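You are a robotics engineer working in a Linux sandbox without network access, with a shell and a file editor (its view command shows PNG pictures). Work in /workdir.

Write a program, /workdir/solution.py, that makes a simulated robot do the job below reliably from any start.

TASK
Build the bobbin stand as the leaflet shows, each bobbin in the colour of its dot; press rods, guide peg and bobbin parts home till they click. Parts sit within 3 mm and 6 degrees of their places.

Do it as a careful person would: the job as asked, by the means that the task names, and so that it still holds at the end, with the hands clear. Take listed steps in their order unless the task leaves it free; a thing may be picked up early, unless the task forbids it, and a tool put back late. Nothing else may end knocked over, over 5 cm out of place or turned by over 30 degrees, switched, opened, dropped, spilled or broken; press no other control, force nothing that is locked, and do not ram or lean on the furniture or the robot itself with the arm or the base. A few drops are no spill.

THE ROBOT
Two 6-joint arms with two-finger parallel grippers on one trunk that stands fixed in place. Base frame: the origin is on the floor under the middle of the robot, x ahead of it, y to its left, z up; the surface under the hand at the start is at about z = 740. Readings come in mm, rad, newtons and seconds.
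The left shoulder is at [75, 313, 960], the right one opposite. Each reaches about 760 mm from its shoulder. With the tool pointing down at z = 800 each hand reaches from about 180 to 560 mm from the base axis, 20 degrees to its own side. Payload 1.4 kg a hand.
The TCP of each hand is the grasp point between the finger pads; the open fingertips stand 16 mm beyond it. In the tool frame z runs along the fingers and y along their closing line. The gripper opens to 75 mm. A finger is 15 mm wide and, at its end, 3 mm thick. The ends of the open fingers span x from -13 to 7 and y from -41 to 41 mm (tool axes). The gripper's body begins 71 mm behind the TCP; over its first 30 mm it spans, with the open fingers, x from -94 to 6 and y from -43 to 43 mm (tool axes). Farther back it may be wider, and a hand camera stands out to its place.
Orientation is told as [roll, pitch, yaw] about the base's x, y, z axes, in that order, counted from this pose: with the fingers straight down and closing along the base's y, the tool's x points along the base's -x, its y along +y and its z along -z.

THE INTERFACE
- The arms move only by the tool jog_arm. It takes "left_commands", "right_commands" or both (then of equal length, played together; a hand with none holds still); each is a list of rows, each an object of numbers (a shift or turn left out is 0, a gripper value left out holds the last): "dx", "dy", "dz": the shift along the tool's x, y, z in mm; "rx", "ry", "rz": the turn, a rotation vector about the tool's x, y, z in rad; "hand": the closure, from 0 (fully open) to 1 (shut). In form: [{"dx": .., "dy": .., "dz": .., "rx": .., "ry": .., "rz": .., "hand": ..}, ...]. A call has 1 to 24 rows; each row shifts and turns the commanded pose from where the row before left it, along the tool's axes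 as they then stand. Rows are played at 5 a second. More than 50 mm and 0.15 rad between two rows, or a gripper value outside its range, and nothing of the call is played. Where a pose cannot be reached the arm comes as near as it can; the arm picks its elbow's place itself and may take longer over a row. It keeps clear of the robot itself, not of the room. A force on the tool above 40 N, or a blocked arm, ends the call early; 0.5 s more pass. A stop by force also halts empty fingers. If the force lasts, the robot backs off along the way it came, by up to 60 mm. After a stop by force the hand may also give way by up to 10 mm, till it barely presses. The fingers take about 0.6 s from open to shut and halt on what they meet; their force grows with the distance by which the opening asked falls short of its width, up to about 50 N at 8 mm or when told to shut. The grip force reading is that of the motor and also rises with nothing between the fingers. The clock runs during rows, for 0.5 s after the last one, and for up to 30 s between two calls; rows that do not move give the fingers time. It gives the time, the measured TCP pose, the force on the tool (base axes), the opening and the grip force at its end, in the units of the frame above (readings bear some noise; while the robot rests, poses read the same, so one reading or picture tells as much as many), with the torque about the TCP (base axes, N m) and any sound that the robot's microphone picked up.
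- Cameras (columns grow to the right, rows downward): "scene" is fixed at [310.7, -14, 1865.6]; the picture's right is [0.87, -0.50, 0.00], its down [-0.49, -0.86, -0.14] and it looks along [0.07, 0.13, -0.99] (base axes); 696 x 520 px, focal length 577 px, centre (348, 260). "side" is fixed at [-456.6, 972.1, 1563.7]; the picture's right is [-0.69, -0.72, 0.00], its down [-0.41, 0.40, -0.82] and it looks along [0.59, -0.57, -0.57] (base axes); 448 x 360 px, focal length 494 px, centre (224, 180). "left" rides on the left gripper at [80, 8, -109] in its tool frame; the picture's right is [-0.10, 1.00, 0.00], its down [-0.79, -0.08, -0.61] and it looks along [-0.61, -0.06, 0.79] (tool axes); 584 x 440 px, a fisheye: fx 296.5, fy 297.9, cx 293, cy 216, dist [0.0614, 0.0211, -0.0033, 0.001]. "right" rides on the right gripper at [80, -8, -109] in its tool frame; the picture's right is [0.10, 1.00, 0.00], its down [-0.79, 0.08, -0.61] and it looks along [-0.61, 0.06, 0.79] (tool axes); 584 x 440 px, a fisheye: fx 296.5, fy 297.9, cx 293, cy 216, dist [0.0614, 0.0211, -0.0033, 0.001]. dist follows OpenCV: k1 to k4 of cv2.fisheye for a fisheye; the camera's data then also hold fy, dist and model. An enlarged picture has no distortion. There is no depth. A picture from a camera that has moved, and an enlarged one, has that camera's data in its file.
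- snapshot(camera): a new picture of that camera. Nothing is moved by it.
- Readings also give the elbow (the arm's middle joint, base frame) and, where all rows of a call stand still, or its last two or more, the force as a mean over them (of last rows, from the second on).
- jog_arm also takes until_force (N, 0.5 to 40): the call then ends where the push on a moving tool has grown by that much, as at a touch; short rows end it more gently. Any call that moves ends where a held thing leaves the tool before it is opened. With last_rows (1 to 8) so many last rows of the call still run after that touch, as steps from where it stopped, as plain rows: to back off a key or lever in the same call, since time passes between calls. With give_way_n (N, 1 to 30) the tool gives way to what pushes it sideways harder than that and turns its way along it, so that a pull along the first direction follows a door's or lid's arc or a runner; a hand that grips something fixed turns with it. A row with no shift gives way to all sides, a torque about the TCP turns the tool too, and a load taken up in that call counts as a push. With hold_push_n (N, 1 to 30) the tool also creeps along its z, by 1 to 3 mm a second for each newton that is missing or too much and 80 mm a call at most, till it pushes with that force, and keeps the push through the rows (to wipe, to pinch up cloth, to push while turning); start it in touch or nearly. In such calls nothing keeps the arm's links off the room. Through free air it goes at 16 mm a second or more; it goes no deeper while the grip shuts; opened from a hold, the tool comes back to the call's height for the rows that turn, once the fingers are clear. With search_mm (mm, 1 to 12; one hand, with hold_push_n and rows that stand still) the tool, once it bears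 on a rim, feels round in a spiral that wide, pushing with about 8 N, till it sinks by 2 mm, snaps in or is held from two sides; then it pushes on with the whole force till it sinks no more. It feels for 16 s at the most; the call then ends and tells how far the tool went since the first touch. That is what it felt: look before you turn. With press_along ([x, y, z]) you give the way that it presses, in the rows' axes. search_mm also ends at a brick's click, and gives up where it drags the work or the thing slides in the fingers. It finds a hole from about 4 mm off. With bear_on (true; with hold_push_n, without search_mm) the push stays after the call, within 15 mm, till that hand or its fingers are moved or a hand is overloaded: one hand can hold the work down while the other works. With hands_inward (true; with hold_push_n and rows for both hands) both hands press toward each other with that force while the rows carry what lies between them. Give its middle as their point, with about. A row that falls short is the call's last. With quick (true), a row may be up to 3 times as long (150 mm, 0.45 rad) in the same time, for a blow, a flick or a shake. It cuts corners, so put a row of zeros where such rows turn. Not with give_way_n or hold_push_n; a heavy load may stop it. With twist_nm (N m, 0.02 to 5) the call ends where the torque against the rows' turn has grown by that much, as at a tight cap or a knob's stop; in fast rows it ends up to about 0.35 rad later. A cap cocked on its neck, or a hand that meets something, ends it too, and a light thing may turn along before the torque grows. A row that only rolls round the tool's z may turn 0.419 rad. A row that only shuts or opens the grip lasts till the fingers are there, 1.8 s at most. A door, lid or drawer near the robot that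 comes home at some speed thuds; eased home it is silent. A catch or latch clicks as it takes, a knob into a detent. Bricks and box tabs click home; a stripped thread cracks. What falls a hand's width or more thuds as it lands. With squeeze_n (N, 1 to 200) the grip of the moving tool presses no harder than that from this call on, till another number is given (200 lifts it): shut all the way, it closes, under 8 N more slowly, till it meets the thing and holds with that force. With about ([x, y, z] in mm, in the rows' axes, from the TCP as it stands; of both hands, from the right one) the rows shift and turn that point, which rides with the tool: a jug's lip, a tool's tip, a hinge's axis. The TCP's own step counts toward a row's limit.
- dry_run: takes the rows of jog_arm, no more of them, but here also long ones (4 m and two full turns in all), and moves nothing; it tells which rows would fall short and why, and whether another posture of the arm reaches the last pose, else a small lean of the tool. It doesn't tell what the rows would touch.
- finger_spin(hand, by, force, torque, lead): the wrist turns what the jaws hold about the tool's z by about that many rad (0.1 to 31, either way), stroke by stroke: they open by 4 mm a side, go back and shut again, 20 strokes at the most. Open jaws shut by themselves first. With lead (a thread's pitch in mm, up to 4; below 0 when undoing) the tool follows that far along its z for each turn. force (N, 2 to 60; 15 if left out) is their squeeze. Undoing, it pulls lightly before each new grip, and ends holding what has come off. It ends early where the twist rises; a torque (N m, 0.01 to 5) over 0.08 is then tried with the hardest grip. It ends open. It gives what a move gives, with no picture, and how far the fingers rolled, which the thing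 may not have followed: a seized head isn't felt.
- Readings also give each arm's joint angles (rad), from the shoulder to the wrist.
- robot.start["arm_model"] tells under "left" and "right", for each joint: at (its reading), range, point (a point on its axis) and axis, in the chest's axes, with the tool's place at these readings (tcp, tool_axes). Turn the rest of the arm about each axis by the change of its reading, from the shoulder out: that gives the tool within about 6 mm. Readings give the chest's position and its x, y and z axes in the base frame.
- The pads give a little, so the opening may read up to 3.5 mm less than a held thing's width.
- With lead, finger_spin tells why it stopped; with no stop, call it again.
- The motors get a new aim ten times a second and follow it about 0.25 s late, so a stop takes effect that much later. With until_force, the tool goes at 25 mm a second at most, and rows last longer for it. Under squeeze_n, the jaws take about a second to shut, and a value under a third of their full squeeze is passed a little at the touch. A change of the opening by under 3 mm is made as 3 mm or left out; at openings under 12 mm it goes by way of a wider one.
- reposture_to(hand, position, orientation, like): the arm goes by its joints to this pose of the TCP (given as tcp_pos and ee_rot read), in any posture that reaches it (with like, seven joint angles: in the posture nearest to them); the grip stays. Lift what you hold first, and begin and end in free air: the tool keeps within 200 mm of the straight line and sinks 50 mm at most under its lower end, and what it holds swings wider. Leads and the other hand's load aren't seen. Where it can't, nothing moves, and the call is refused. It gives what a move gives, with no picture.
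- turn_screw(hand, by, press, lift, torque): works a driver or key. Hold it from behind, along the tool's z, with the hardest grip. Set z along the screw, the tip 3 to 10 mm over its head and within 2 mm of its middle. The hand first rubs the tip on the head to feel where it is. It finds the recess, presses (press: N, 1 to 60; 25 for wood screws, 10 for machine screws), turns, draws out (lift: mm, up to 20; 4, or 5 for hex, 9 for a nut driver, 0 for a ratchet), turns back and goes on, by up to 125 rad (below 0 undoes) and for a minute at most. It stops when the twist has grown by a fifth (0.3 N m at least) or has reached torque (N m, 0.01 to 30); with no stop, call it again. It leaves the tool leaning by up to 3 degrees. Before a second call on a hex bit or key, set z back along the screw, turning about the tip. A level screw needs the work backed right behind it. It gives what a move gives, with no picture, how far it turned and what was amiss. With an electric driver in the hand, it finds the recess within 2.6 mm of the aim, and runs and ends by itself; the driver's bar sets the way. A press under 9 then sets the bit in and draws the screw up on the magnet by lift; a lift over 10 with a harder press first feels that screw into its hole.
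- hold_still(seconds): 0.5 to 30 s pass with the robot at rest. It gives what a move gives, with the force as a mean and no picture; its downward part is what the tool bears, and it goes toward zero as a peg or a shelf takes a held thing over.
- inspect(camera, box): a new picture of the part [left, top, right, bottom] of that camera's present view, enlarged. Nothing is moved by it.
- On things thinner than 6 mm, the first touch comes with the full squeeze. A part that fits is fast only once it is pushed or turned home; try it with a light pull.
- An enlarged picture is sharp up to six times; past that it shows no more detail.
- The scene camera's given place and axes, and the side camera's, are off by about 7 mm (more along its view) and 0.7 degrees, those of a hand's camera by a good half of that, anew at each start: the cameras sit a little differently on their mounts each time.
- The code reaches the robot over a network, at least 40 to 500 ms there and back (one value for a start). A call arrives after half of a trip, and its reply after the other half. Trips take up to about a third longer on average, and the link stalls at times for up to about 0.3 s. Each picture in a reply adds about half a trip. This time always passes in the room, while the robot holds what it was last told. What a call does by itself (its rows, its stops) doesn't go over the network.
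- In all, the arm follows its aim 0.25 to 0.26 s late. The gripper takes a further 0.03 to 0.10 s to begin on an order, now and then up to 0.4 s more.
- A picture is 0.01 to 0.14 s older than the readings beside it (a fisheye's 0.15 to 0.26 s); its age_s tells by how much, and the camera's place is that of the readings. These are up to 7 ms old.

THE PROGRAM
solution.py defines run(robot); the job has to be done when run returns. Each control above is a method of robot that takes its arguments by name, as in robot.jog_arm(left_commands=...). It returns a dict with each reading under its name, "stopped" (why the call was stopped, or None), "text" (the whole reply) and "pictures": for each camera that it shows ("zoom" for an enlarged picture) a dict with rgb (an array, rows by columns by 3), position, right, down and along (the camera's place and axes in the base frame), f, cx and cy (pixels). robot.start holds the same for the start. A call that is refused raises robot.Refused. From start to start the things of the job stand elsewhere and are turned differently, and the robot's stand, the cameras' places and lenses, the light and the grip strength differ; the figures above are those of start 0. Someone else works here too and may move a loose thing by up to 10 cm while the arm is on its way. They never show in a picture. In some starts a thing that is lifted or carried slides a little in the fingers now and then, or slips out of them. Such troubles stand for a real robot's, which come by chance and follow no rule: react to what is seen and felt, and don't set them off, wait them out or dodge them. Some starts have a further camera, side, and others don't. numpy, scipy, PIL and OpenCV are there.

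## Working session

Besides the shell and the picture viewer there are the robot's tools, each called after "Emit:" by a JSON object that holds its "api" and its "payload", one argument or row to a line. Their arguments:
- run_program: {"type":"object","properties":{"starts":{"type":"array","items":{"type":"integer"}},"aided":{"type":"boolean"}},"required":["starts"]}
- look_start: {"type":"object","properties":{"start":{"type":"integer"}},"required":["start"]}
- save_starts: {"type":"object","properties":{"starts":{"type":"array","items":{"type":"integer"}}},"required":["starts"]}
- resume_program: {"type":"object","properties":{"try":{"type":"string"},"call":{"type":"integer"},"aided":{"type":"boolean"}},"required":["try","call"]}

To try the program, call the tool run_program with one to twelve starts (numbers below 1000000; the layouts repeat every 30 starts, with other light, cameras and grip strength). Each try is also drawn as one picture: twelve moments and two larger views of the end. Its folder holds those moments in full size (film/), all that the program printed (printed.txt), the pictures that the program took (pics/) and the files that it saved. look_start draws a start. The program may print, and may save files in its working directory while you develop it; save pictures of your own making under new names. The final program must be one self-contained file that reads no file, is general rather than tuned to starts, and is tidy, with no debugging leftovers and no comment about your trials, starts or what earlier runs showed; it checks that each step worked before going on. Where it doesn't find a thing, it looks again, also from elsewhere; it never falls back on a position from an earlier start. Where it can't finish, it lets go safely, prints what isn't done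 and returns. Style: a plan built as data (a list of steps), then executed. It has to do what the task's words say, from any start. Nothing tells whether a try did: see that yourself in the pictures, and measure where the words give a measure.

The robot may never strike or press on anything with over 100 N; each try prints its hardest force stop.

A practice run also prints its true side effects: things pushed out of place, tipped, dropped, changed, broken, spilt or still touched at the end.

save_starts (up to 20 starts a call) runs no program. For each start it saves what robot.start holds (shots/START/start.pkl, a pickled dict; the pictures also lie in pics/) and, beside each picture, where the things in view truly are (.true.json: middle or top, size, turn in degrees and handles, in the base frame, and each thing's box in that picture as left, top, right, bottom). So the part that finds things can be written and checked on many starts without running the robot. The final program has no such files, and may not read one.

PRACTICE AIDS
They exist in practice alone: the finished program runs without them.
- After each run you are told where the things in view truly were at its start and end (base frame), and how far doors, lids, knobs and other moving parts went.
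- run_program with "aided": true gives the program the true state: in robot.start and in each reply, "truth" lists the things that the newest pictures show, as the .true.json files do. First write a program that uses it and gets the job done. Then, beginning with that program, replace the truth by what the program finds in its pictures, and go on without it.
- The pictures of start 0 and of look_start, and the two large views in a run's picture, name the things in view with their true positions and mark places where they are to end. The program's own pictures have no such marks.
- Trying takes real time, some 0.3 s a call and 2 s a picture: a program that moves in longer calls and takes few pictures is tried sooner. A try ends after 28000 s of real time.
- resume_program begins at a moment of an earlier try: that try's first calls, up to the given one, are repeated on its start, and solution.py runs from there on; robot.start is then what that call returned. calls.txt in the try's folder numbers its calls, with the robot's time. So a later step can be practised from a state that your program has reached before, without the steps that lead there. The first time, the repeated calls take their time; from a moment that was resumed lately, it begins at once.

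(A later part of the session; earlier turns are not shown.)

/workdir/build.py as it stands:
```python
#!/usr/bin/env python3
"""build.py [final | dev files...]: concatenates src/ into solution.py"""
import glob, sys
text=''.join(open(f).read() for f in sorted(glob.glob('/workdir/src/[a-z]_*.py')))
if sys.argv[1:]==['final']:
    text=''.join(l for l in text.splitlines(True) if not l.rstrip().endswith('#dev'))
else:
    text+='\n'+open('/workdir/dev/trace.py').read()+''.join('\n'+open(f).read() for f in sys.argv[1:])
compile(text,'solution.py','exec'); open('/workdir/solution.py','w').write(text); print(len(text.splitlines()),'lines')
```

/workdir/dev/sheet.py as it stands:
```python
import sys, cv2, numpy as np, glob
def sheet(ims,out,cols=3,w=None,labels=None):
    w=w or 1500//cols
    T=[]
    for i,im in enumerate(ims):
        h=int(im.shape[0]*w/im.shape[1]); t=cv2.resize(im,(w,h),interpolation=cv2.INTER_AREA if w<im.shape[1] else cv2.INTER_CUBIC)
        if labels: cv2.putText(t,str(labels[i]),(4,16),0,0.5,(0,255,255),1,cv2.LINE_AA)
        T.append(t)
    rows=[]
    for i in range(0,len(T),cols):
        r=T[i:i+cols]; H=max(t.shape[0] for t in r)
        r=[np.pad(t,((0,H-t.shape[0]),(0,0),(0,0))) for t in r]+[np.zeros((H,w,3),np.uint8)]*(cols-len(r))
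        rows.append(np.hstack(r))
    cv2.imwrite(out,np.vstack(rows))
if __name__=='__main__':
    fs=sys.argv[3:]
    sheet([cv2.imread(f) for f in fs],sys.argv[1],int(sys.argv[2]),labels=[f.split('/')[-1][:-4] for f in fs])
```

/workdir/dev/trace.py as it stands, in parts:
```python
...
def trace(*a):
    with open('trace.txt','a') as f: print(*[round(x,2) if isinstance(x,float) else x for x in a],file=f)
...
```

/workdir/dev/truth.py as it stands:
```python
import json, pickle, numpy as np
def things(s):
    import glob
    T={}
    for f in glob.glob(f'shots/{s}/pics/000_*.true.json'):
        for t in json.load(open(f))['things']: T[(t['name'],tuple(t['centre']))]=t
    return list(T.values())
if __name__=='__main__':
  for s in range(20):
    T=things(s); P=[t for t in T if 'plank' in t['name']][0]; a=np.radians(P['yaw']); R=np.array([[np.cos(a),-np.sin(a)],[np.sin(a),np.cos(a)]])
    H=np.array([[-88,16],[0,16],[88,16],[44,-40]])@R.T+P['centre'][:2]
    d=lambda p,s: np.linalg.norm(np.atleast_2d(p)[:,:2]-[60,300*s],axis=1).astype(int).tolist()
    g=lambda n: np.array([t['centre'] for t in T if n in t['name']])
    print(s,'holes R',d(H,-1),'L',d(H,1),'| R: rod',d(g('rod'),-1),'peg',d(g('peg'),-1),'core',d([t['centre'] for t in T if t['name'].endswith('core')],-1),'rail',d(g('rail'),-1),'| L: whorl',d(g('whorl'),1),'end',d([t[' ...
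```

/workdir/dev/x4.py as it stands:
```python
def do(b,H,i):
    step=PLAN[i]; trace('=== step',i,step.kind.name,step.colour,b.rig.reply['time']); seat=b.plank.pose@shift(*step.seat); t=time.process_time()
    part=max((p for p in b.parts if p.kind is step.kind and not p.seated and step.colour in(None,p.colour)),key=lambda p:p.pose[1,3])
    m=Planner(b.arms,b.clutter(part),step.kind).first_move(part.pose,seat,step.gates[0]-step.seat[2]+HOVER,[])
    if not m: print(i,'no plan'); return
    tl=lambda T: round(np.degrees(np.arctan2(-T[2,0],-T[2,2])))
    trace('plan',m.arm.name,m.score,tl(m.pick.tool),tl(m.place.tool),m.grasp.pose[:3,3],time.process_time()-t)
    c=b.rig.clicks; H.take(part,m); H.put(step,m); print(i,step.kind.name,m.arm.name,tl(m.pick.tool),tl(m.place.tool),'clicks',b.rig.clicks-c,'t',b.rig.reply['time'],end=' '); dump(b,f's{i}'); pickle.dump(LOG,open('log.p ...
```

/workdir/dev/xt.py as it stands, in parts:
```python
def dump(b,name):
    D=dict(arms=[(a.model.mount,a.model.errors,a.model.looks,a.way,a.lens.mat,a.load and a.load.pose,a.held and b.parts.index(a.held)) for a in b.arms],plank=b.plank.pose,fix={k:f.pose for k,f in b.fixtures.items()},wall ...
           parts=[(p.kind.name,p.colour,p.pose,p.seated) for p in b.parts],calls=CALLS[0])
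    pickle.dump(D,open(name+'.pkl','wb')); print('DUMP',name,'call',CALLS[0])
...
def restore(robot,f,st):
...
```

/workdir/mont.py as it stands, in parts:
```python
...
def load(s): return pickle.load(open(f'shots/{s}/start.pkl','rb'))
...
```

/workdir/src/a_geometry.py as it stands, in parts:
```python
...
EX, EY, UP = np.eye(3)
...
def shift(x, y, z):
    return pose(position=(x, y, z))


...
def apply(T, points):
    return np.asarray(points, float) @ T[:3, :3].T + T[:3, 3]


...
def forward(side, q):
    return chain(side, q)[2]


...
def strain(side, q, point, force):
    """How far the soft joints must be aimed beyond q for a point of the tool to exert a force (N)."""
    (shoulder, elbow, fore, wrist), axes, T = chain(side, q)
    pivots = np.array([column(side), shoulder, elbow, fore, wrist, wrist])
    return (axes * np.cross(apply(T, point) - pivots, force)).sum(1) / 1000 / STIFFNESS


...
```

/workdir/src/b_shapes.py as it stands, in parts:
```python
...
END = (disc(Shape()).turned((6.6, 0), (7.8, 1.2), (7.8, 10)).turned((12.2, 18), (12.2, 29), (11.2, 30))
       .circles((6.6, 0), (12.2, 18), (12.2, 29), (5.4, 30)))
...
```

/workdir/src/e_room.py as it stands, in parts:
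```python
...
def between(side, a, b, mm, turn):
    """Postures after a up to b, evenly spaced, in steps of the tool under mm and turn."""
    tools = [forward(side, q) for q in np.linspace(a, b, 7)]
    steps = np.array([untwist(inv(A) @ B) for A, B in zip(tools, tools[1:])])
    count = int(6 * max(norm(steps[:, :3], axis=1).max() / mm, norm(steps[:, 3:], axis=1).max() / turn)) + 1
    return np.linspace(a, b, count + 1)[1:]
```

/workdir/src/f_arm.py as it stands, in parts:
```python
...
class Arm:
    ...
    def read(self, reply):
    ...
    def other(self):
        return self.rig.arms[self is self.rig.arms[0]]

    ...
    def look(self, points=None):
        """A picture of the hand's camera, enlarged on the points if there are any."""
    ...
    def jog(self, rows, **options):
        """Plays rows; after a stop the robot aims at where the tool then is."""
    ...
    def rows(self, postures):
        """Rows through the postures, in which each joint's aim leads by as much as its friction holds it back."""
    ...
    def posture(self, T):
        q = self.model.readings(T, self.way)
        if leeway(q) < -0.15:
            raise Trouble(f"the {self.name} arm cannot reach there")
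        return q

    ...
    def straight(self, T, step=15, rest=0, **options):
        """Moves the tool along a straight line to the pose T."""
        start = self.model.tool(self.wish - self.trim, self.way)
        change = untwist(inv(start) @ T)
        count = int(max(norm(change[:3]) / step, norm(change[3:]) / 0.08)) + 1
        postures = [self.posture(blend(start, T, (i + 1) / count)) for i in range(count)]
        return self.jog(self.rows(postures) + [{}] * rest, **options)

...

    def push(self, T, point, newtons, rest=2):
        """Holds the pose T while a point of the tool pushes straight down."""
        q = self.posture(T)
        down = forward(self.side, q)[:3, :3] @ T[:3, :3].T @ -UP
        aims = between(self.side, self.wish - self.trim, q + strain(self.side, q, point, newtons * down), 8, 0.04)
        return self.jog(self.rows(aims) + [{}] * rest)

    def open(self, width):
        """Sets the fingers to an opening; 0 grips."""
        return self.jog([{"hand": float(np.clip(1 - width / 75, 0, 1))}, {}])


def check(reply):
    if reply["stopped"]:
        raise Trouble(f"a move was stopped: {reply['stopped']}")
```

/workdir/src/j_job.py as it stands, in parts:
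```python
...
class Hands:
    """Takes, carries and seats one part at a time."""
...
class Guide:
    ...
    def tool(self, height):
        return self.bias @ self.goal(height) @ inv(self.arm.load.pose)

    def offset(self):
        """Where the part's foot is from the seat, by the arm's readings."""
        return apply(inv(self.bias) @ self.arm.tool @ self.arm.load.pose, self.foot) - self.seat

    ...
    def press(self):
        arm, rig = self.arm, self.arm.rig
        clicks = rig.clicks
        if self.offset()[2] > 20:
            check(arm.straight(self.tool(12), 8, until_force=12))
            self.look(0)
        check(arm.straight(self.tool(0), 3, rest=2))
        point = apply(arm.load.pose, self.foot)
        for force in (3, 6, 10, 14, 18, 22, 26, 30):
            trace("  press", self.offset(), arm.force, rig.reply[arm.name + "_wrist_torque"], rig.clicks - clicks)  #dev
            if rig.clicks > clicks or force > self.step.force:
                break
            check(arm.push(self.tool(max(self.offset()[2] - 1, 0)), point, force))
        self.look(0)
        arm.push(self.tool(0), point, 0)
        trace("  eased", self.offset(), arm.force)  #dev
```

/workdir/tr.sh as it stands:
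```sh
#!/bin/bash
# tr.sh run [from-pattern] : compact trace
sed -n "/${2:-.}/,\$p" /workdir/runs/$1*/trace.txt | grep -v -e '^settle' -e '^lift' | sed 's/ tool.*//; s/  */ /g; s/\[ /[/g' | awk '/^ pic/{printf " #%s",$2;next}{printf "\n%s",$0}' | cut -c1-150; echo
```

View /workdir/start0/pics/000_scene.png

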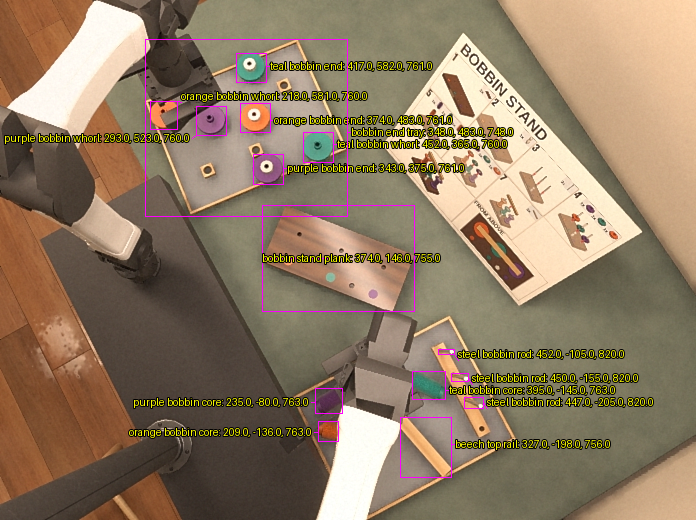

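View /workdir/runs/016_start0/v015_measure.jpg

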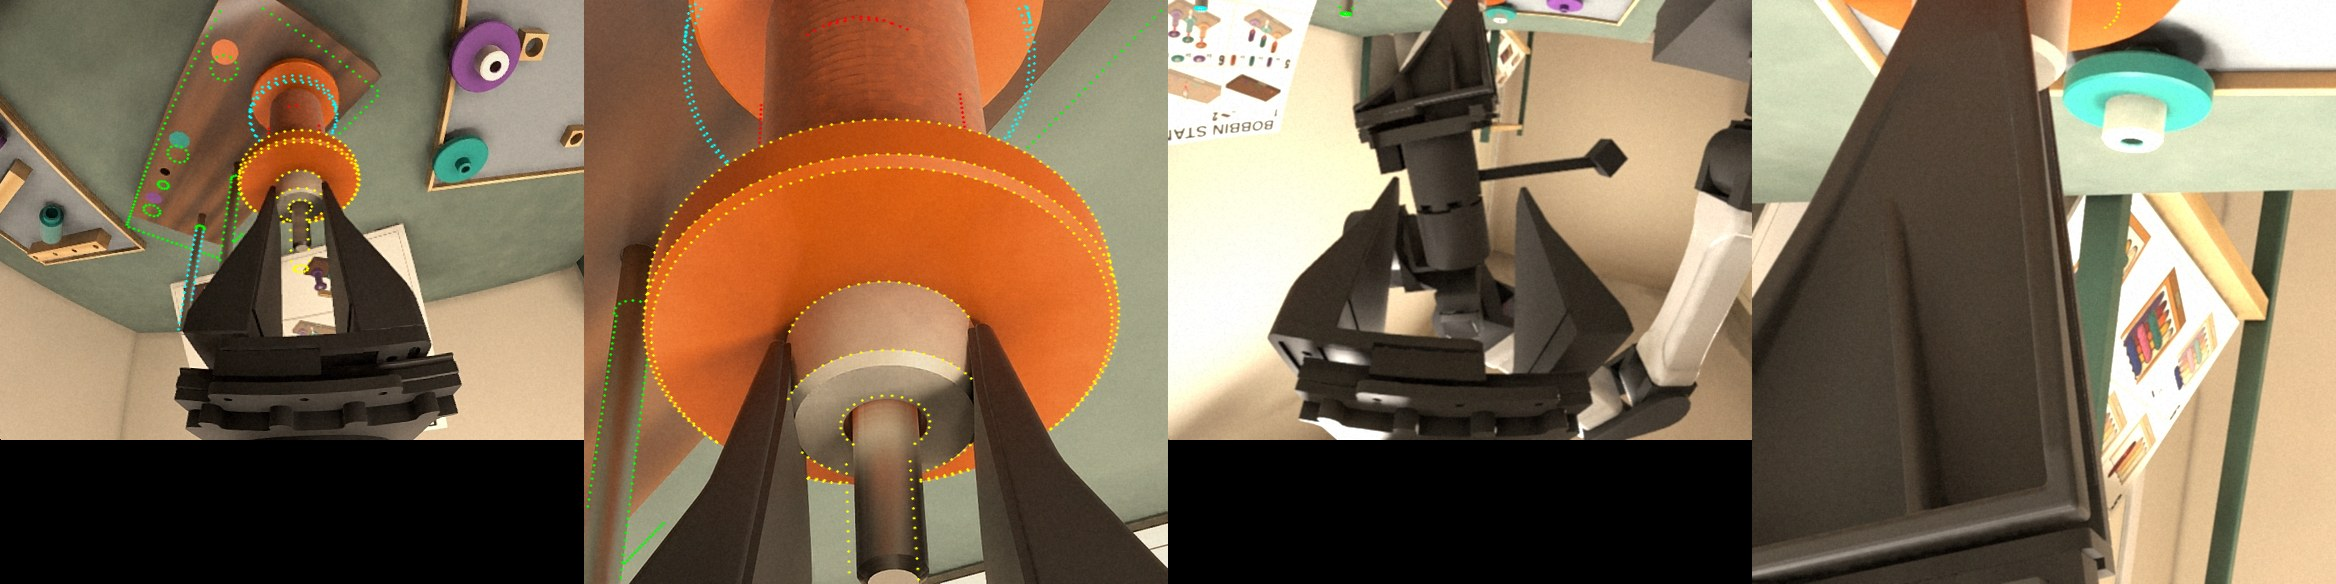

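View /workdir/runs/016_start0/v007_measure.jpg

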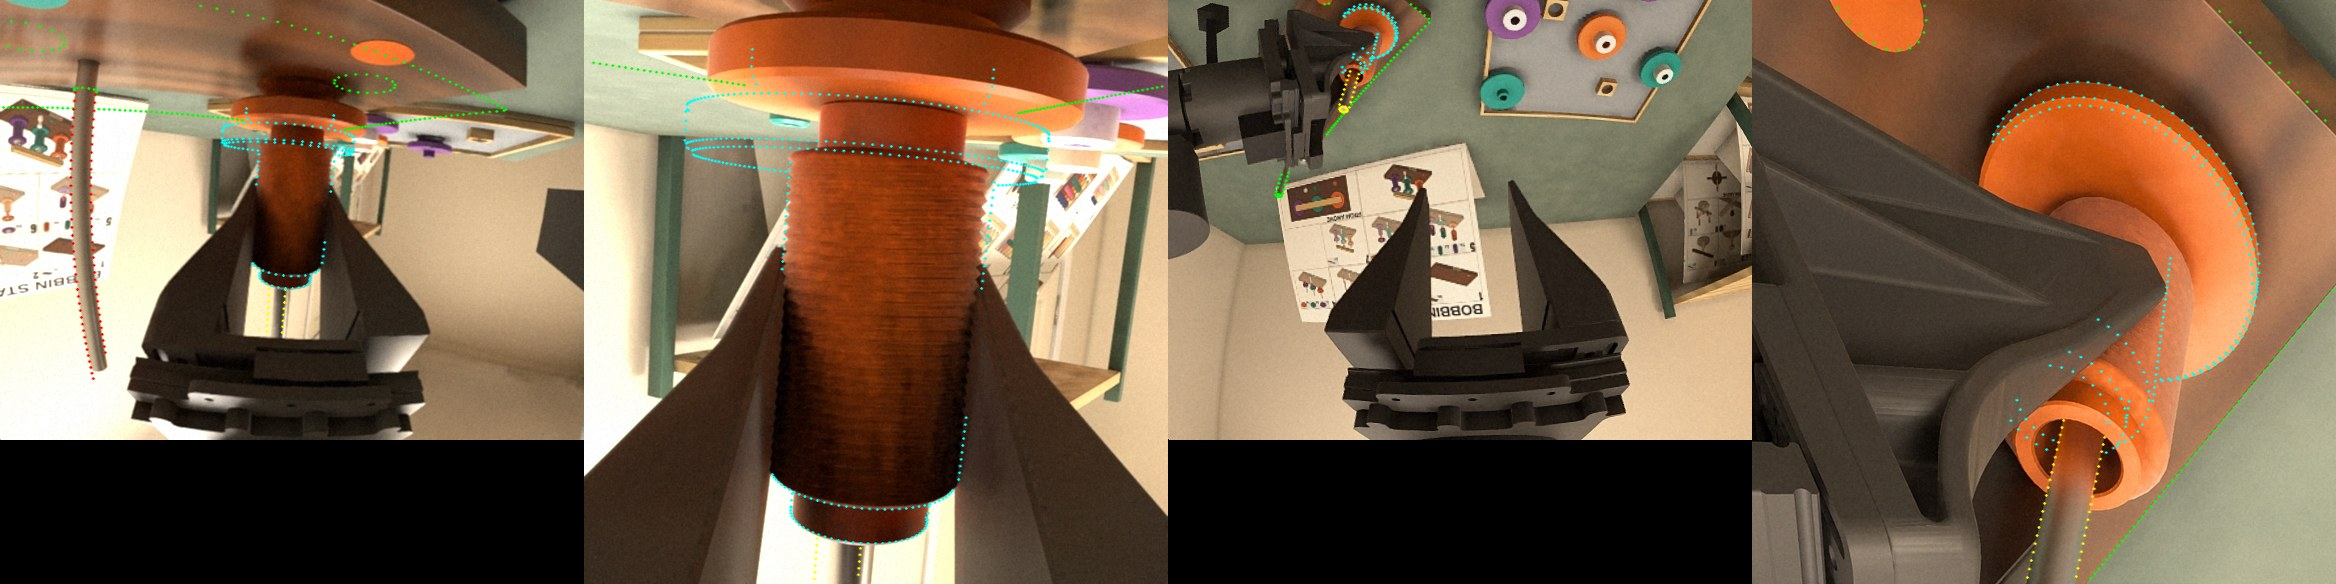

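```bash
cd /workdir
python3 - <<'E'
import re
p='src/f_arm.py'; s=open(p).read()
old=s[s.index("    def push(self"):s.index("    def open(self")]
new='''    def push(self, T, point, force):
        """Holds the pose T while a point of the tool exerts a force."""
        q = self.posture(T)
        force = forward(self.side, q)[:3, :3] @ T[:3, :3].T @ force
        aims = between(self.side, self.wish - self.trim, q + strain(self.side, q, point, force), 8, 0.04)
        return self.jog(self.rows(aims) + [{}] * 2)

'''
s=s.replace(old,new); open(p,'w').write(s)
p='src/j_job.py'; s=open(p).read()
old=s[s.index("        point = apply(arm.load.pose, self.foot)\n        for force"):]
new='''        point, asked, idle = apply(arm.load.pose, self.foot), np.zeros(3), arm.force
        for _ in range(14):
            felt = idle - arm.force
            trace("  press", self.offset(), asked, arm.force, rig.clicks - clicks)  #dev
            if rig.clicks > clicks or -felt[2] > self.step.force:
                break
            asked = asked - 4 * UP - 0.5 * felt * (1, 1, 0)
            check(arm.push(self.tool(max(self.offset()[2] - 1, 0)), point, asked))
        arm.push(self.tool(0), point, np.zeros(3))
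        trace("  eased", self.offset(), arm.force)  #dev
        self.look(0)
'''
s=s.replace(old,new); open(p,'w').write(s)
E
cat > dev/x5.py <<'E'
def run(robot):
    b=restore(robot,'/workdir/runs/016_start0/s7.pkl',0); H=Hands(b)
    for i in (10,5,8,11): do(b,H,i)
E
./build.py dev/xt.py dev/x4.py dev/x5.py
python3 - <<'E'
import sys; sys.path.insert(0,'dev')
from truth import things
import numpy as np
for n in ('plank','end tray','core tray','whorl','bobbin end','core','peg','rod','rail'):
    C=np.array([t['centre']+[t.get('tilt',0)] for s in range(20) for t in things(s) if t['name'].endswith(n)])
    print(n,len(C),C.min(0),C.max(0))
print(things(1)[0]); print(sorted({t['name'] for s in range(20) for t in things(s)}))
E
```

```text
1475 lines
plank 20 [314. -75. 755.   0.] [530. 146. 755.   0.]
end tray 12 [348. 340. 748.   0.] [485. 483. 748.   0.]
core tray 8 [ 320. -404.  755.    0.] [ 442. -210.  755.    0.]
whorl 60 [218. 226. 760.   0.] [626. 581. 760.   0.]
bobbin end 60 [220. 177. 756.   0.] [647. 590. 762.   9.]
core 60 [ 183. -506.  762.    0.] [557. -80. 781.  90.]
peg 20 [ 238. -467.  749.   79.] [644. -88. 762. 103.]
rod 60 [ 434. -417.  820.    0.] [639. -93. 820.   0.]
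rail 20 [ 327. -403.  756.    0.] [ 525. -172.  756.    0.]
{'name': 'bobbin stand plank', 'centre': [396.0, 42.0, 755.0], 'size': [270.0, 120.0, 30.0], 'yaw': -10.0, 'tilt': 0, 'foot_top_z': [740.0, 770.0], 'box': [-5, 126, 125, 282]}
['beech top rail', 'bobbin core tray', 'bobbin end tray', 'bobbin stand plank', 'orange bobbin core', 'orange bobbin end', 'orange bobbin whorl', 'purple bobbin core', 'purple bobbin end', 'purple bobbin whorl', 'steel bobbin rod', 'teal bobbin core', 'teal bobbin end', 'teal bobbin whorl', 'white guide peg']
```

Emit:
{"api": "resume_program", "payload": {
  "try": "016_start0",
  "call": 302
}}

```text
start 0: the program ran to its end; ended at 694 s after 255 calls; force stops 0; side effects: none; picture: runs/017_start0/film.png
truly, at the start (base frame, mm): bobbin stand plank middle [374.0, 146.0, 755.0], turned -52.0 degrees; orange bobbin whorl middle [218.0, 581.0, 760.0], turned -97.0 degrees; teal bobbin whorl middle [452.0, 365.0, 760.0], turned 131.0 degrees; purple bobbin whorl middle [293.0, 523.0, 760.0], turned 179.0 degrees; beech top rail middle [327.0, -198.0, 756.0], turned -79.0 degrees; white guide peg middle [246.0, -190.0, 755.0], turned -118.0 degrees; steel bobbin rod middle [452.0, -105.0, 820.0], turned -93.0 degrees; orange bobbin core middle [209.0, -136.0, 763.0], turned -130.0 degrees; orange bobbin end middle [374.0, 483.0, 761.0], turned -168.0 degrees; steel bobbin rod middle [450.0, -155.0, 820.0], turned -93.0 degrees; teal bobbin core middle [395.0, -145.0, 763.0], turned -146.0 degrees; teal bobbin end middle [417.0, 582.0, 761.0], turned -177.0 degrees; steel bobbin rod middle [447.0, -205.0, 820.0], turned -93.0 degrees; purple bobbin core middle [235.0, -80.0, 763.0], turned -91.0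 degrees; purple bobbin end middle [343.0, 375.0, 761.0], turned -180.0 degrees; bobbin end tray middle [348.0, 483.0, 748.0], turned -97.0 degrees
truly, at the end (base frame, mm): bobbin stand plank middle [374.0, 146.0, 755.0], turned -52.0 degrees; orange bobbin whorl middle [332.0, 225.0, 784.0], turned 76.0 degrees; teal bobbin whorl middle [386.0, 156.0, 784.0], turned -64.0 degrees; purple bobbin whorl middle [293.0, 523.0, 760.0], turned 179.0 degrees; beech top rail middle [352.0, -201.0, 756.0], turned -76.0 degrees; white guide peg middle [246.0, -190.0, 755.0], turned -118.0 degrees; steel bobbin rod middle [332.0, 225.0, 826.0], turned -41.0 degrees; orange bobbin core middle [332.0, 225.0, 823.0], turned -77.0 degrees; orange bobbin end middle [332.0, 225.0, 863.0], turned 146.0 degrees; steel bobbin rod middle [386.0, 156.0, 826.0], turned -21.0 degrees; teal bobbin core middle [386.0, 156.0, 823.0], turned -154.0 degrees; teal bobbin end middle [386.0, 156.0, 863.0], turned 121.0 degrees; steel bobbin rod middle [441.0, 87.0, 826.0], turned -62.0 degrees; purple bobbin core middle [234.0, -80.0, 763.0], turned -91.0 degrees; purple bobbin end middle [343.0, 375.0, 761.0], turned -180.0 degrees; bobbin core tray middle [328.0, -178.0, 755.0], turned -93.0 degrees
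10 end left 15 15 clicks 0 t 458.6 DUMP s10 call 364
5 whorl left -15 -15 clicks 0 t 536.2 DUMP s5 call 424
8 core right -28 62 clicks 1 t 618.5 DUMP s8 call 488
11 end left 15 15 clicks 0 t 693.4 DUMP s11 call 557
```

```bash
cd /workdir && ./tr.sh 017 | grep -v -e sharpen -e '^grip' -e '^feel' -e enter
```

```text
=== step 10 end orange 393.0
plan left -0.05 15 15 [7.07 0. 35.65] 0.96
watch 0.19 1014 [286.99 116.44 999.66]
measure 0.84 899 0.99 hand [-0.05 0.01 0.07 0.01 -0.06 -0.08] #4
 offset [2.76 -0.06 83.1 ] [-0.51 0.31]
measure 0.83 989 0.98 hand [0.01 -0. 0. -0. -0.01 -0.07] #5
 offset [1.14 0.35 59.25] [-0.08 0.16]
measure 0.84 934 0.94 hand [-0.02 -0.01 0.06 0.03 -0.01 0.1 ] #6
 offset [0.49 -0.4 47.05] [0.02 -0.14]
measure 0.84 893 0.9 hand [0.02 -0.01 -0.06 0.01 0.03 0.08] #7
 offset [0.34 -0.3 15.72] [-0.01 -0.1 ]
 press [0.25 0.45 0.99] [0. 0. 0.] [-0.14 -0.29 0.1 ] 0
 press [-0.53 -0.16 0.05] [0. 0. -4.] [-0.62 0.32 4.83] 0
 press [-0.77 -0.09 -0.41] [-0.24 0.3 -8. ] [-0.17 0.24 8.32] 0
 press [-0.84 0.93 -0.97] [-0.26 0.57 -12. ] [-0.21 -0.46 11.29] 0
 press [-1.37 0.69 -1.27] [-0.29 0.49 -16. ] [-0.13 -0.35 14.57] 0
 press [-1.83 0.57 -1.71] [-0.28 0.46 -20. ] [-0.38 0.39 18.4 ] 0
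 press [-3.52 0.93 -3.01] [-0.4 0.8 -24. ] [0.04 0. 21.63] 0
 press [-6.64 2.02 -6.37] [-0.31 0.94 -28. ] [-0.55 -0.48 22.88] 0
 press [-7.22 2.23 -7.05] [-0.52 0.85 -32. ] [0.42 -0.9 26.82] 0
 press [-7.55 1.91 -7.55] [-0.24 0.54 -36. ] [0.42 -0.5 29.99] 0
 press [-7.87 1.96 -7.62] [0.04 0.44 -40. ] [0.37 -0.34 33.71] 0
 eased [0.49 -0.36 1.57] [0.02 -0.17 -0.48]
measure 0.78 623 0.91 hand [0.03 0.03 -0.06 0.12 -0.13 0.03] #8
 offset [0.46 -0.03 1.11] [-0.25 0.27]
=== step 5 whorl teal 458.6
plan left -0.63 -15 -15 [-5. 0. 35.4] 1.62
watch 0.21 1016 [486.87 -4.02 993.36]
measure 0.88 876 0.92 hand [-0. 0.05 -0.05 0.09 0.06 0.06] #12
 offset [1.31 0.5 158.85] [0.3 -0.46]
measure 0.88 893 0.93 hand [-0.01 -0.03 -0.02 -0.12 0.05 0.01] #13
 offset [1.59 0.1 135.52] [-0.01 -0.26]
measure 0.91 512 0.96 hand [0.02 0.02 0.03 0.09 -0.16 0.02] #14
 offset [-0.04 0.01 12.95] [0.22 -0.03]
 press [0.31 0.01 1.38] [0. 0. 0.] [-0.1 0.17 0.32] 0
 press [-0.96 -0.54 -0.62] [0. 0. -4.] [-0.22 -0.45 5.1 ] 0
 press [-1.57 -1.23 -1.72] [-0.06 -0.31 -8. ] [-0.87 0.59 6.81] 0
 press [-2.56 -1.33 -2.5 ] [-0.45 -0.1 -12. ] [0.64 -0.17 10.75] 0
 press [-2.66 -2.2 -3.02] [-0.08 -0.27 -16. ] [-0.07 0.76 14.33] 0
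 press [-3.4 -2.2 -4.06] [-0.06 0.02 -20. ] [0.11 -0.23 17.46] 0
 press [-3.62 -2.86 -4.49] [0.04 -0.18 -24. ] [-0.05 -0.13 21.59] 0
 press [-4.95 -2.5 -5.83] [0.07 -0.33 -28. ] [-0.14 0.46 23.92] 0
 press [-7.38 -1.41 -8.69] [0.05 -0.18 -32. ] [-0.04 0.65 26.22] 0
 press [-8.69 -0.75 -10.72] [0.08 0.06 -36. ] [-0.34 -0.33 30.43] 0
 press [-8.99 -1.67 -11.51] [-0.04 -0.19 -40. ] [-0.15 0.76 33.29] 0
 press [-9.93 -1.84 -12.1 ] [-0.07 0.1 -44. ] [0.23 -0.05 37.79] 0
 eased [0.33 0.01 1.03] [0.16 -0.95 -0.76]
measure 0.91 464 0.91 hand [-0.14 -0.04 0.01 -0.03 0.6 -0.01] #15
 offset [0.29 0.39 0.42] [-0.3 0.04]
=== step 8 core teal 536.2
plan right -0.86 -28 62 [30.9 0. 22.43] 2.22
watch 0.55 2001 [317.43 209.5 979.37]
measure 0.74 406 1.0 hand [-0.5 -0.14 0.58 0.2 1.35 0.15] #19
 offset [-2.54 -7.6 126.24] [2.33 3.15]
measure 0.73 488 1.0 hand [0.28 0.02 -0.25 -0.01 0.43 -0.03] #20
 offset [-2.79 -3.29 106.67] [1.19 1.7 ]
measure 0.76 360 0.81 hand [-0.48 -0.07 -0.08 -0.02 0.61 -0.2 ] #21
 offset [-0.15 -1.97 15.09] [0.26 0.33]
 press [0.83 -0.79 1.27] [0. 0. 0.] [-0.72 -0.28 0.16] 0
 press [-0.35 -1. -0.63] [0. 0. -4.] [0.04 -0.14 4.72] 0
 press [-0.92 -2.23 -2.03] [0.38 0.07 -8. ] [-0.38 0.17 7.94] 0
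 press [-2.82 -2.86 -5.03] [0.55 0.3 -12. ] [-0.22 0.21 11.9 ] 0
 press [-4. -3.06 -6.54] [0.8 0.54 -16. ] [-0.48 -0.3 15.32] 0
!! 607.5 snap None
 press [-6.98 -5.33 -11.12] [0.92 0.53 -20. ] [-0.88 -0.08 18.17] 1
 eased [-0.35 0.35 0.75] [-0.02 -0.08 -0.97]
measure 0.72 358 0.91 hand [0.19 0.08 -0.23 0.15 0.05 -0.18] #22
 offset [-0.35 -0.24 0.16] [-0.12 0.04]
=== step 11 end teal 618.5
plan left -0.05 15 15 [7.07 0. 35.65] 0.43
watch 0.29 954 [328.33 52.5 974.71]
measure 0.84 962 0.96 hand [-0.02 -0.04 0.06 -0.12 -0.04 -0.01] #26
 offset [2.7 1.25 79.7 ] [0.05 -0.23]
measure 0.85 1056 0.99 hand [0.03 0.01 -0.07 -0.07 -0.05 -0.15] #27
 offset [2.17 1.11 57.45] [-0.23 -0.17]
measure 0.84 954 0.84 hand [-0.03 -0.03 0.07 -0.06 -0.01 -0.01] #28
 offset [0.21 0.04 47.35] [-0.29 -0.19]
measure 0.81 993 0.77 hand [0.02 0.01 -0.07 -0.08 0.02 -0.04] #29
 offset [0.01 0.24 16.7 ] [-0.13 -0.29]
 press [-0.48 -0.39 0.67] [0. 0. 0.] [0.16 0.2 0.01] 0
 press [-0.92 -0.15 -1.11] [0. 0. -4.] [0.11 -0.04 3.51] 0
 press [-1.16 -0.58 -1.46] [-0.03 -0.12 -8. ] [0.07 0.05 7.93] 0
 press [-1.48 -0.43 -2.16] [-0.07 -0.2 -12. ] [-0.25 0.78 11.41] 0
 press [-2.08 0.28 -2.74] [-0.28 0.1 -16. ] [0.74 0.13 14.69] 0
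 press [-2.22 -0. -3.43] [0.01 0.06 -20. ] [0.38 0.34 18.38] 0
 press [-3.13 -0.01 -4.28] [0.12 0.13 -24. ] [-0.25 0.22 21.83] 0
 press [-5.49 1.41 -6.63] [-0.08 0.14 -28. ] [-0.1 0.1 24.65] 0
 press [-7.31 1.68 -10.02] [-0.21 0.09 -32. ] [0.3 -0.05 26.57] 0
 press [-7.57 1.85 -10.53] [-0.14 -0.03 -36. ] [0.81 0.09 30.69] 0
 press [-7.92 1.76 -11.33] [0.18 -0.09 -40. ] [0.28 0.12 34.12] 0
 eased [-0.45 -0.06 0.74] [-0.11 0.06 -0.62]
measure 0.83 928 0.88 hand [0. -0.02 -0.01 0.01 -0. 0.06] #30
 offset [-0.27 -0.29 1.02] [-0.14 -0.11]
```

```bash
cd /workdir && ls pics | head -50; ls runs/002_start0/pics runs/003_start0/pics runs/004_start0/pics | grep -v json | head -60; tail -30 runs/017_start0/calls.txt | cut -c1-220
```

```text
a.png
b.png
m_0.png
m_12.png
m_18.png
m_6.png
runs/002_start0/pics:
000_left.png
000_right.png
000_scene.png
000_side.png
001_zoom.png
002_zoom.png
003_zoom.png
004_zoom.png
005_zoom.png
006_zoom.png
007_zoom.png

runs/003_start0/pics:
000_left.png
000_right.png
000_scene.png
000_side.png
065_right.png
066_zoom.png

runs/004_start0/pics:
000_left.png
000_right.png
000_scene.png
000_side.png
002_left.png
003_zoom.png
004_zoom.png
006_left.png
007_zoom.png
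008_zoom.png
010_left.png
012_zoom.png
013_zoom.png
015_right.png
016_zoom.png
017_zoom.png
018_zoom.png
021_right.png
022_zoom.png
023_zoom.png
025_right.png
026_zoom.png
027_zoom.png
528 660.9 s snapshot
529 661.0 s inspect
530 663.7 s jog_arm
531 663.8 s snapshot
532 664.0 s inspect
533 664.1 s snapshot
534 664.2 s inspect
535 665.6 s jog_arm
536 666.4 s jog_arm
537 667.6 s jog_arm
538 668.6 s jog_arm
539 669.6 s jog_arm
540 671.2 s jog_arm
541 672.6 s jog_arm
542 674.0 s jog_arm
543 675.4 s jog_arm
544 676.8 s jog_arm
545 678.2 s jog_arm
546 679.6 s jog_arm
547 681.0 s jog_arm
548 682.4 s jog_arm
549 683.8 s jog_arm
550 685.2 s jog_arm
551 689.3 s jog_arm
552 689.4 s snapshot
553 689.5 s inspect
554 689.7 s snapshot
555 689.8 s inspect
556 691.6 s jog_arm
557 693.4 s jog_arm
```

```bash
cd /workdir && python3 dev/sheet.py pics/a.png 3 runs/002_start0/pics/00[1-6]_zoom.png
```

```text
(no output)
```

View /workdir/pics/a.png

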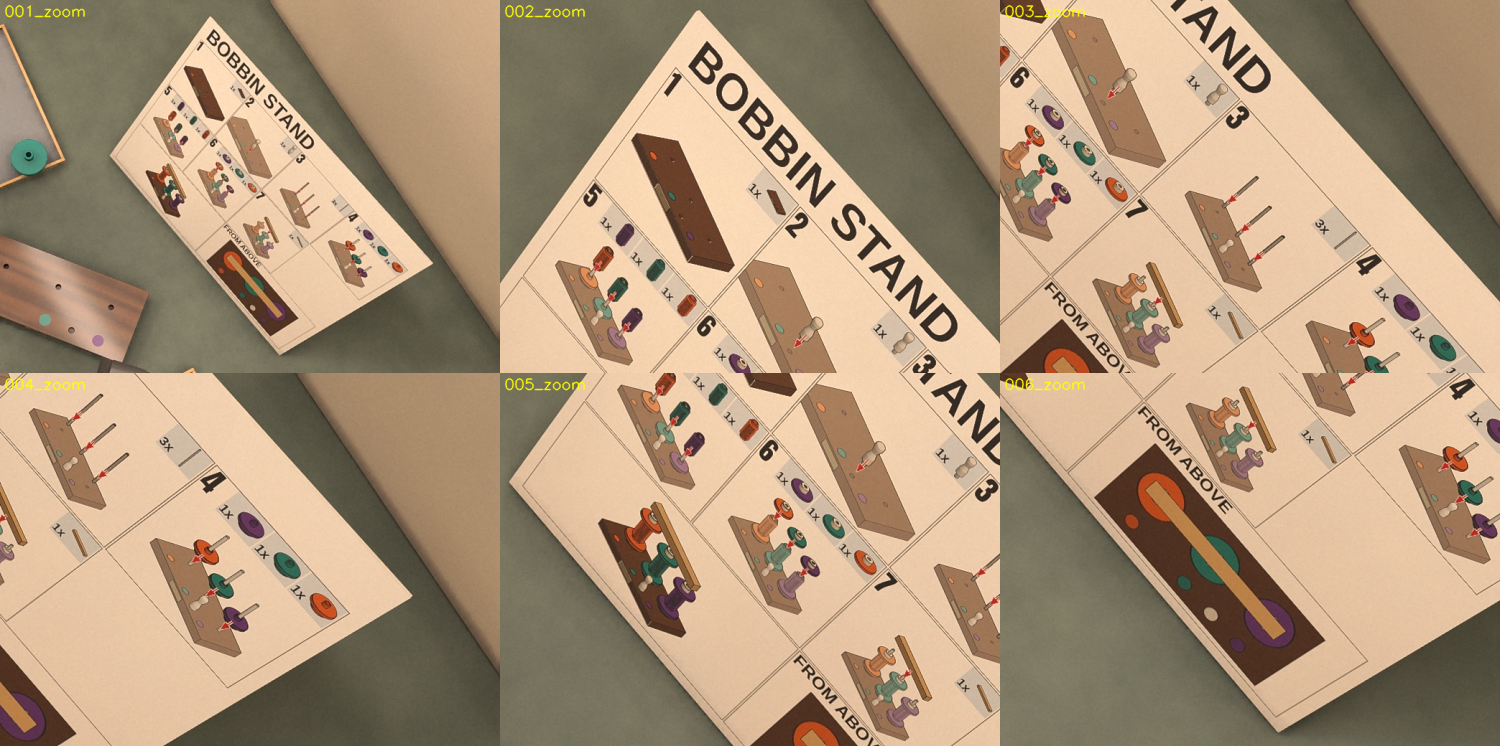

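```bash
cd /workdir && python3 dev/sheet.py pics/a.png 4 runs/004_start0/pics/0*_zoom.png runs/003_start0/pics/066_zoom.png; python3 - <<'E'
from PIL import Image
im=Image.open('/workdir/runs/002_start0/pics/005_zoom.png'); print(im.size)
im.crop((100,150,560,480)).resize((1380,990),Image.LANCZOS).save('/workdir/pics/b.png')
E
```

```text
(696, 520)
```

View /workdir/pics/a.png

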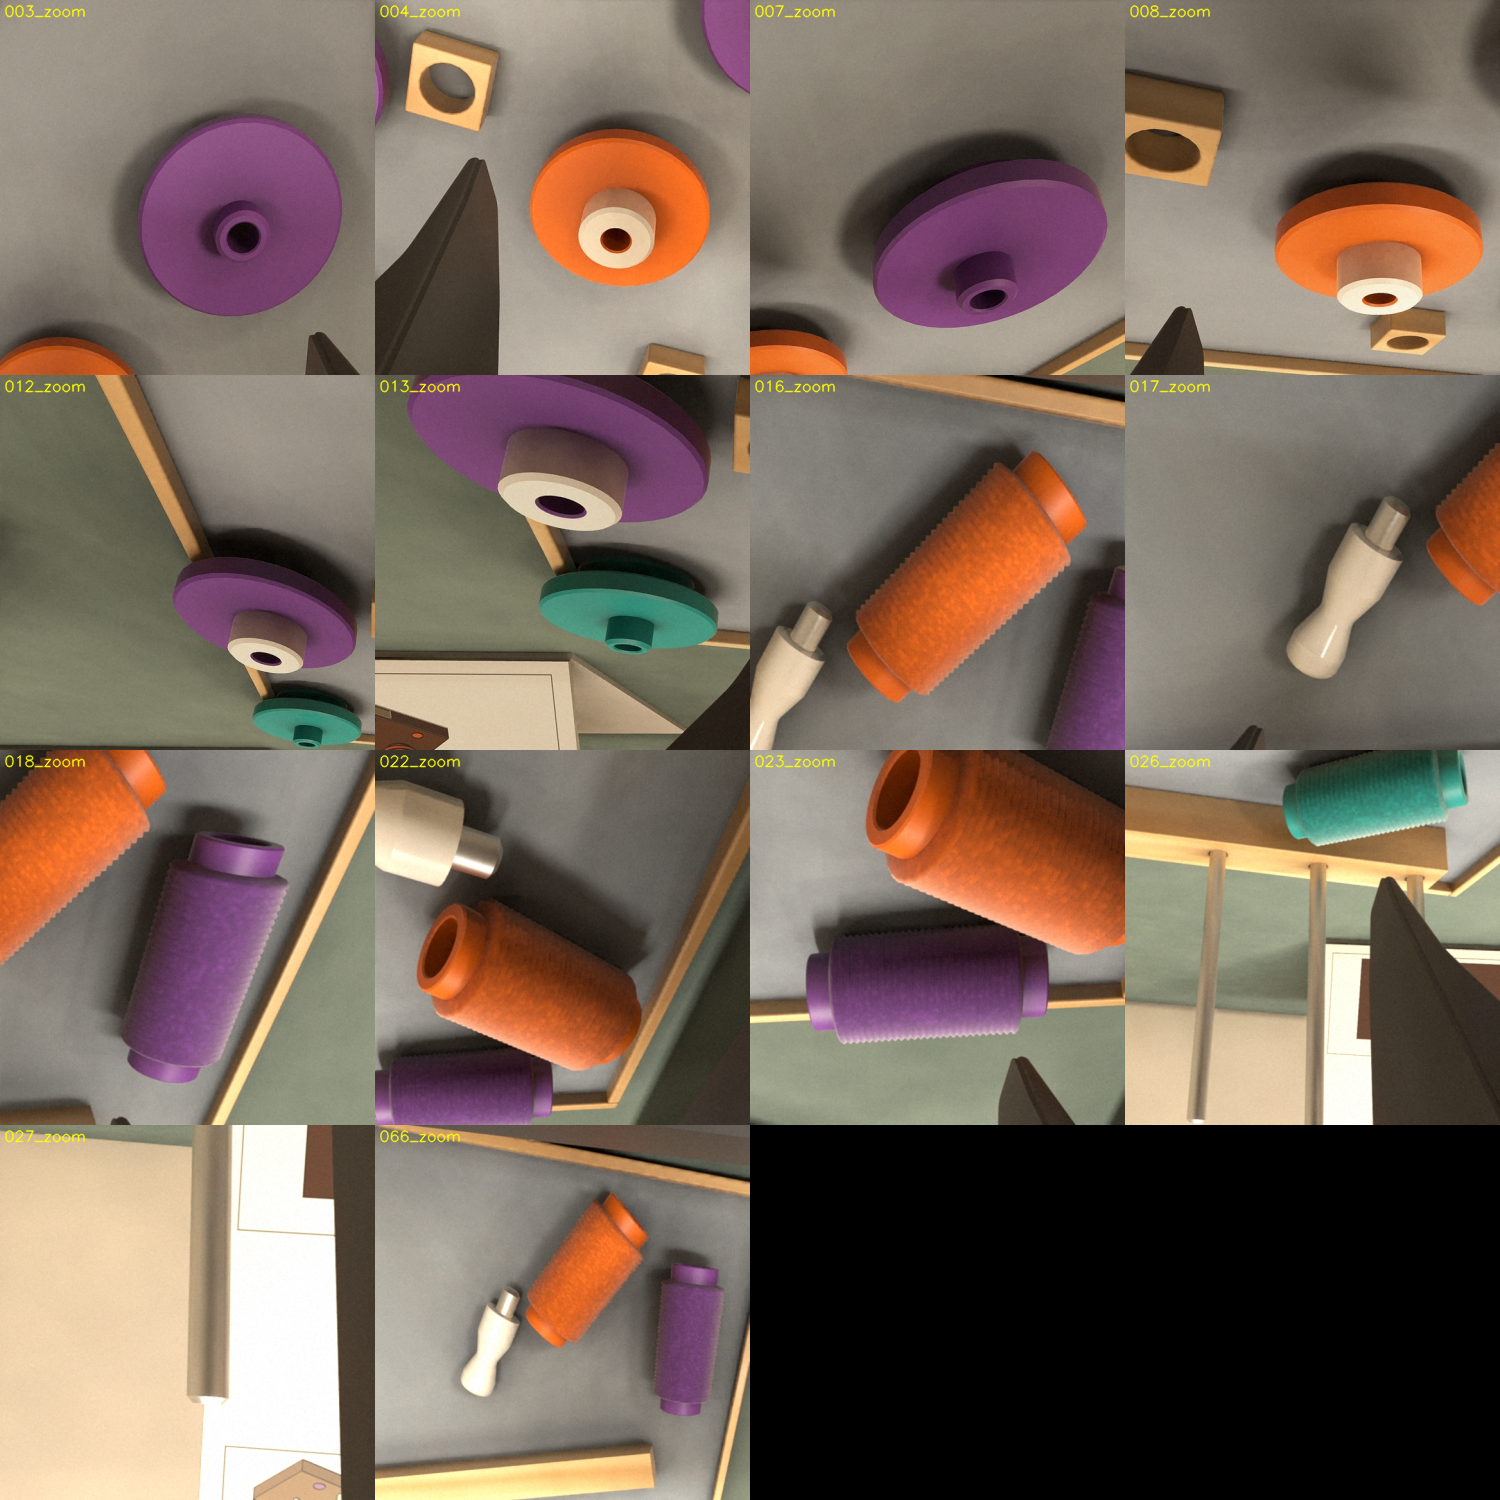

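View /workdir/pics/b.png

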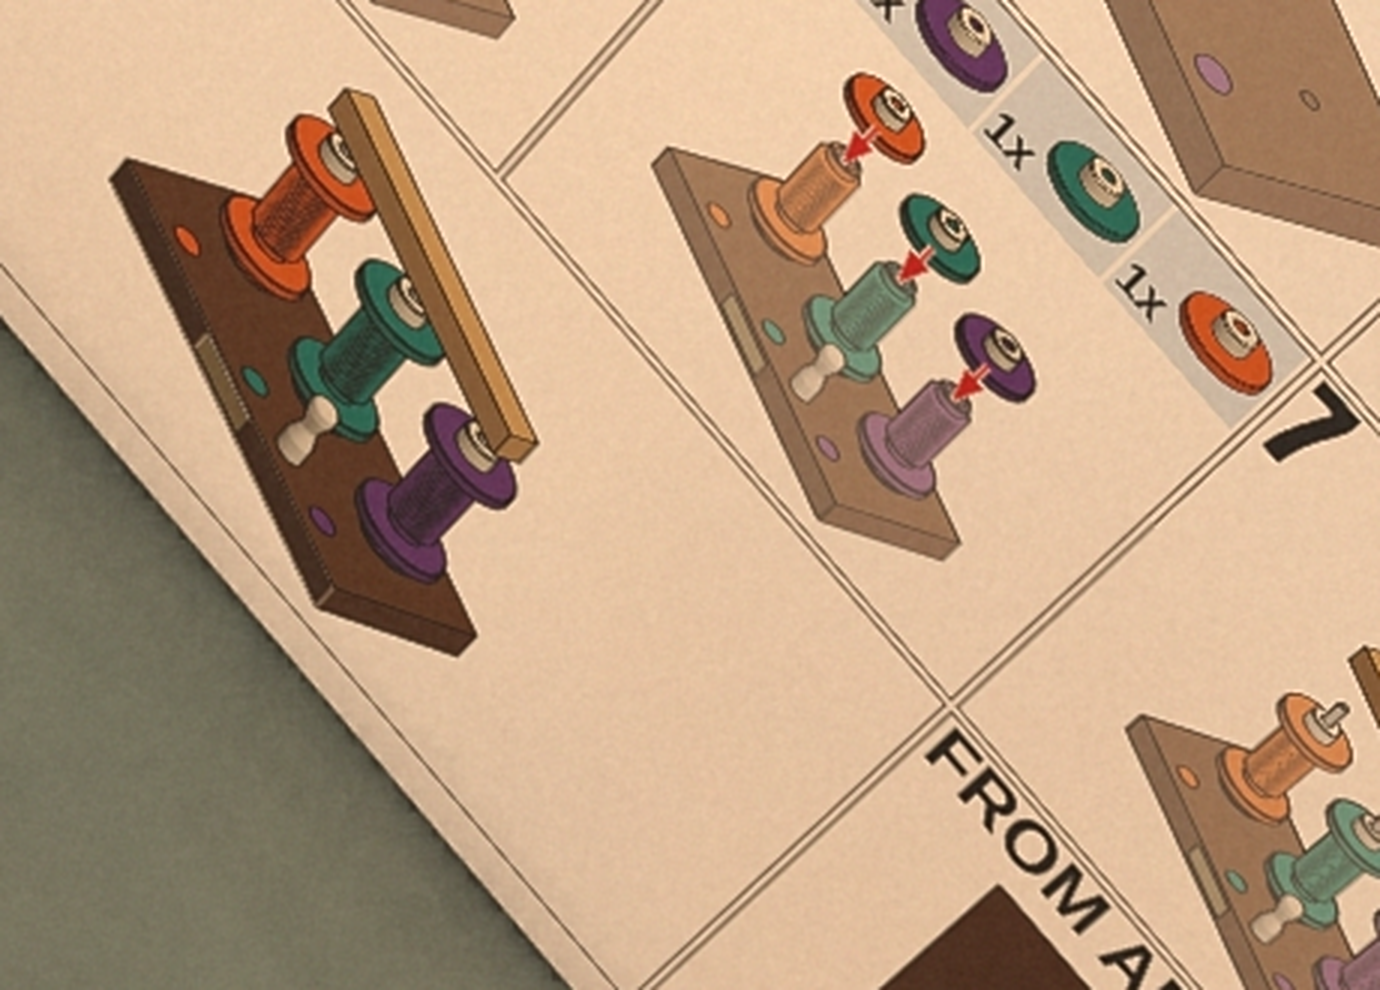

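```bash
cd /workdir && cat > dev/x5.py <<'E'
def run(robot):
    b=restore(robot,'/workdir/runs/017_start0/s8.pkl',0); H=Hands(b)
    def rel(arm,opening):
        def tr(tag):
            r=b.rig.robot.snapshot(camera=arm.other.name); T=r['truth']; T=T['things'] if isinstance(T,dict) else T
            print(tag,[(t['name'],t['centre'],t['yaw'],t['tilt']) for t in T if 'teal' in t['name']],arm.force)
            arm.other.look(apply(arm.tool@arm.load.pose,END.corners))
        tr('seated'); T0=arm.tool; dump(b,'h')
        arm.straight(shift(0,0,8)@T0,3,rest=2); tr('lifted')
        arm.straight(T0,3,rest=2); tr('down')
        print(b.rig.reply['text'])
    H.release=rel
    do(b,H,11)
E
./build.py dev/xt.py dev/x4.py dev/x5.py
```

```text
1485 lines
```

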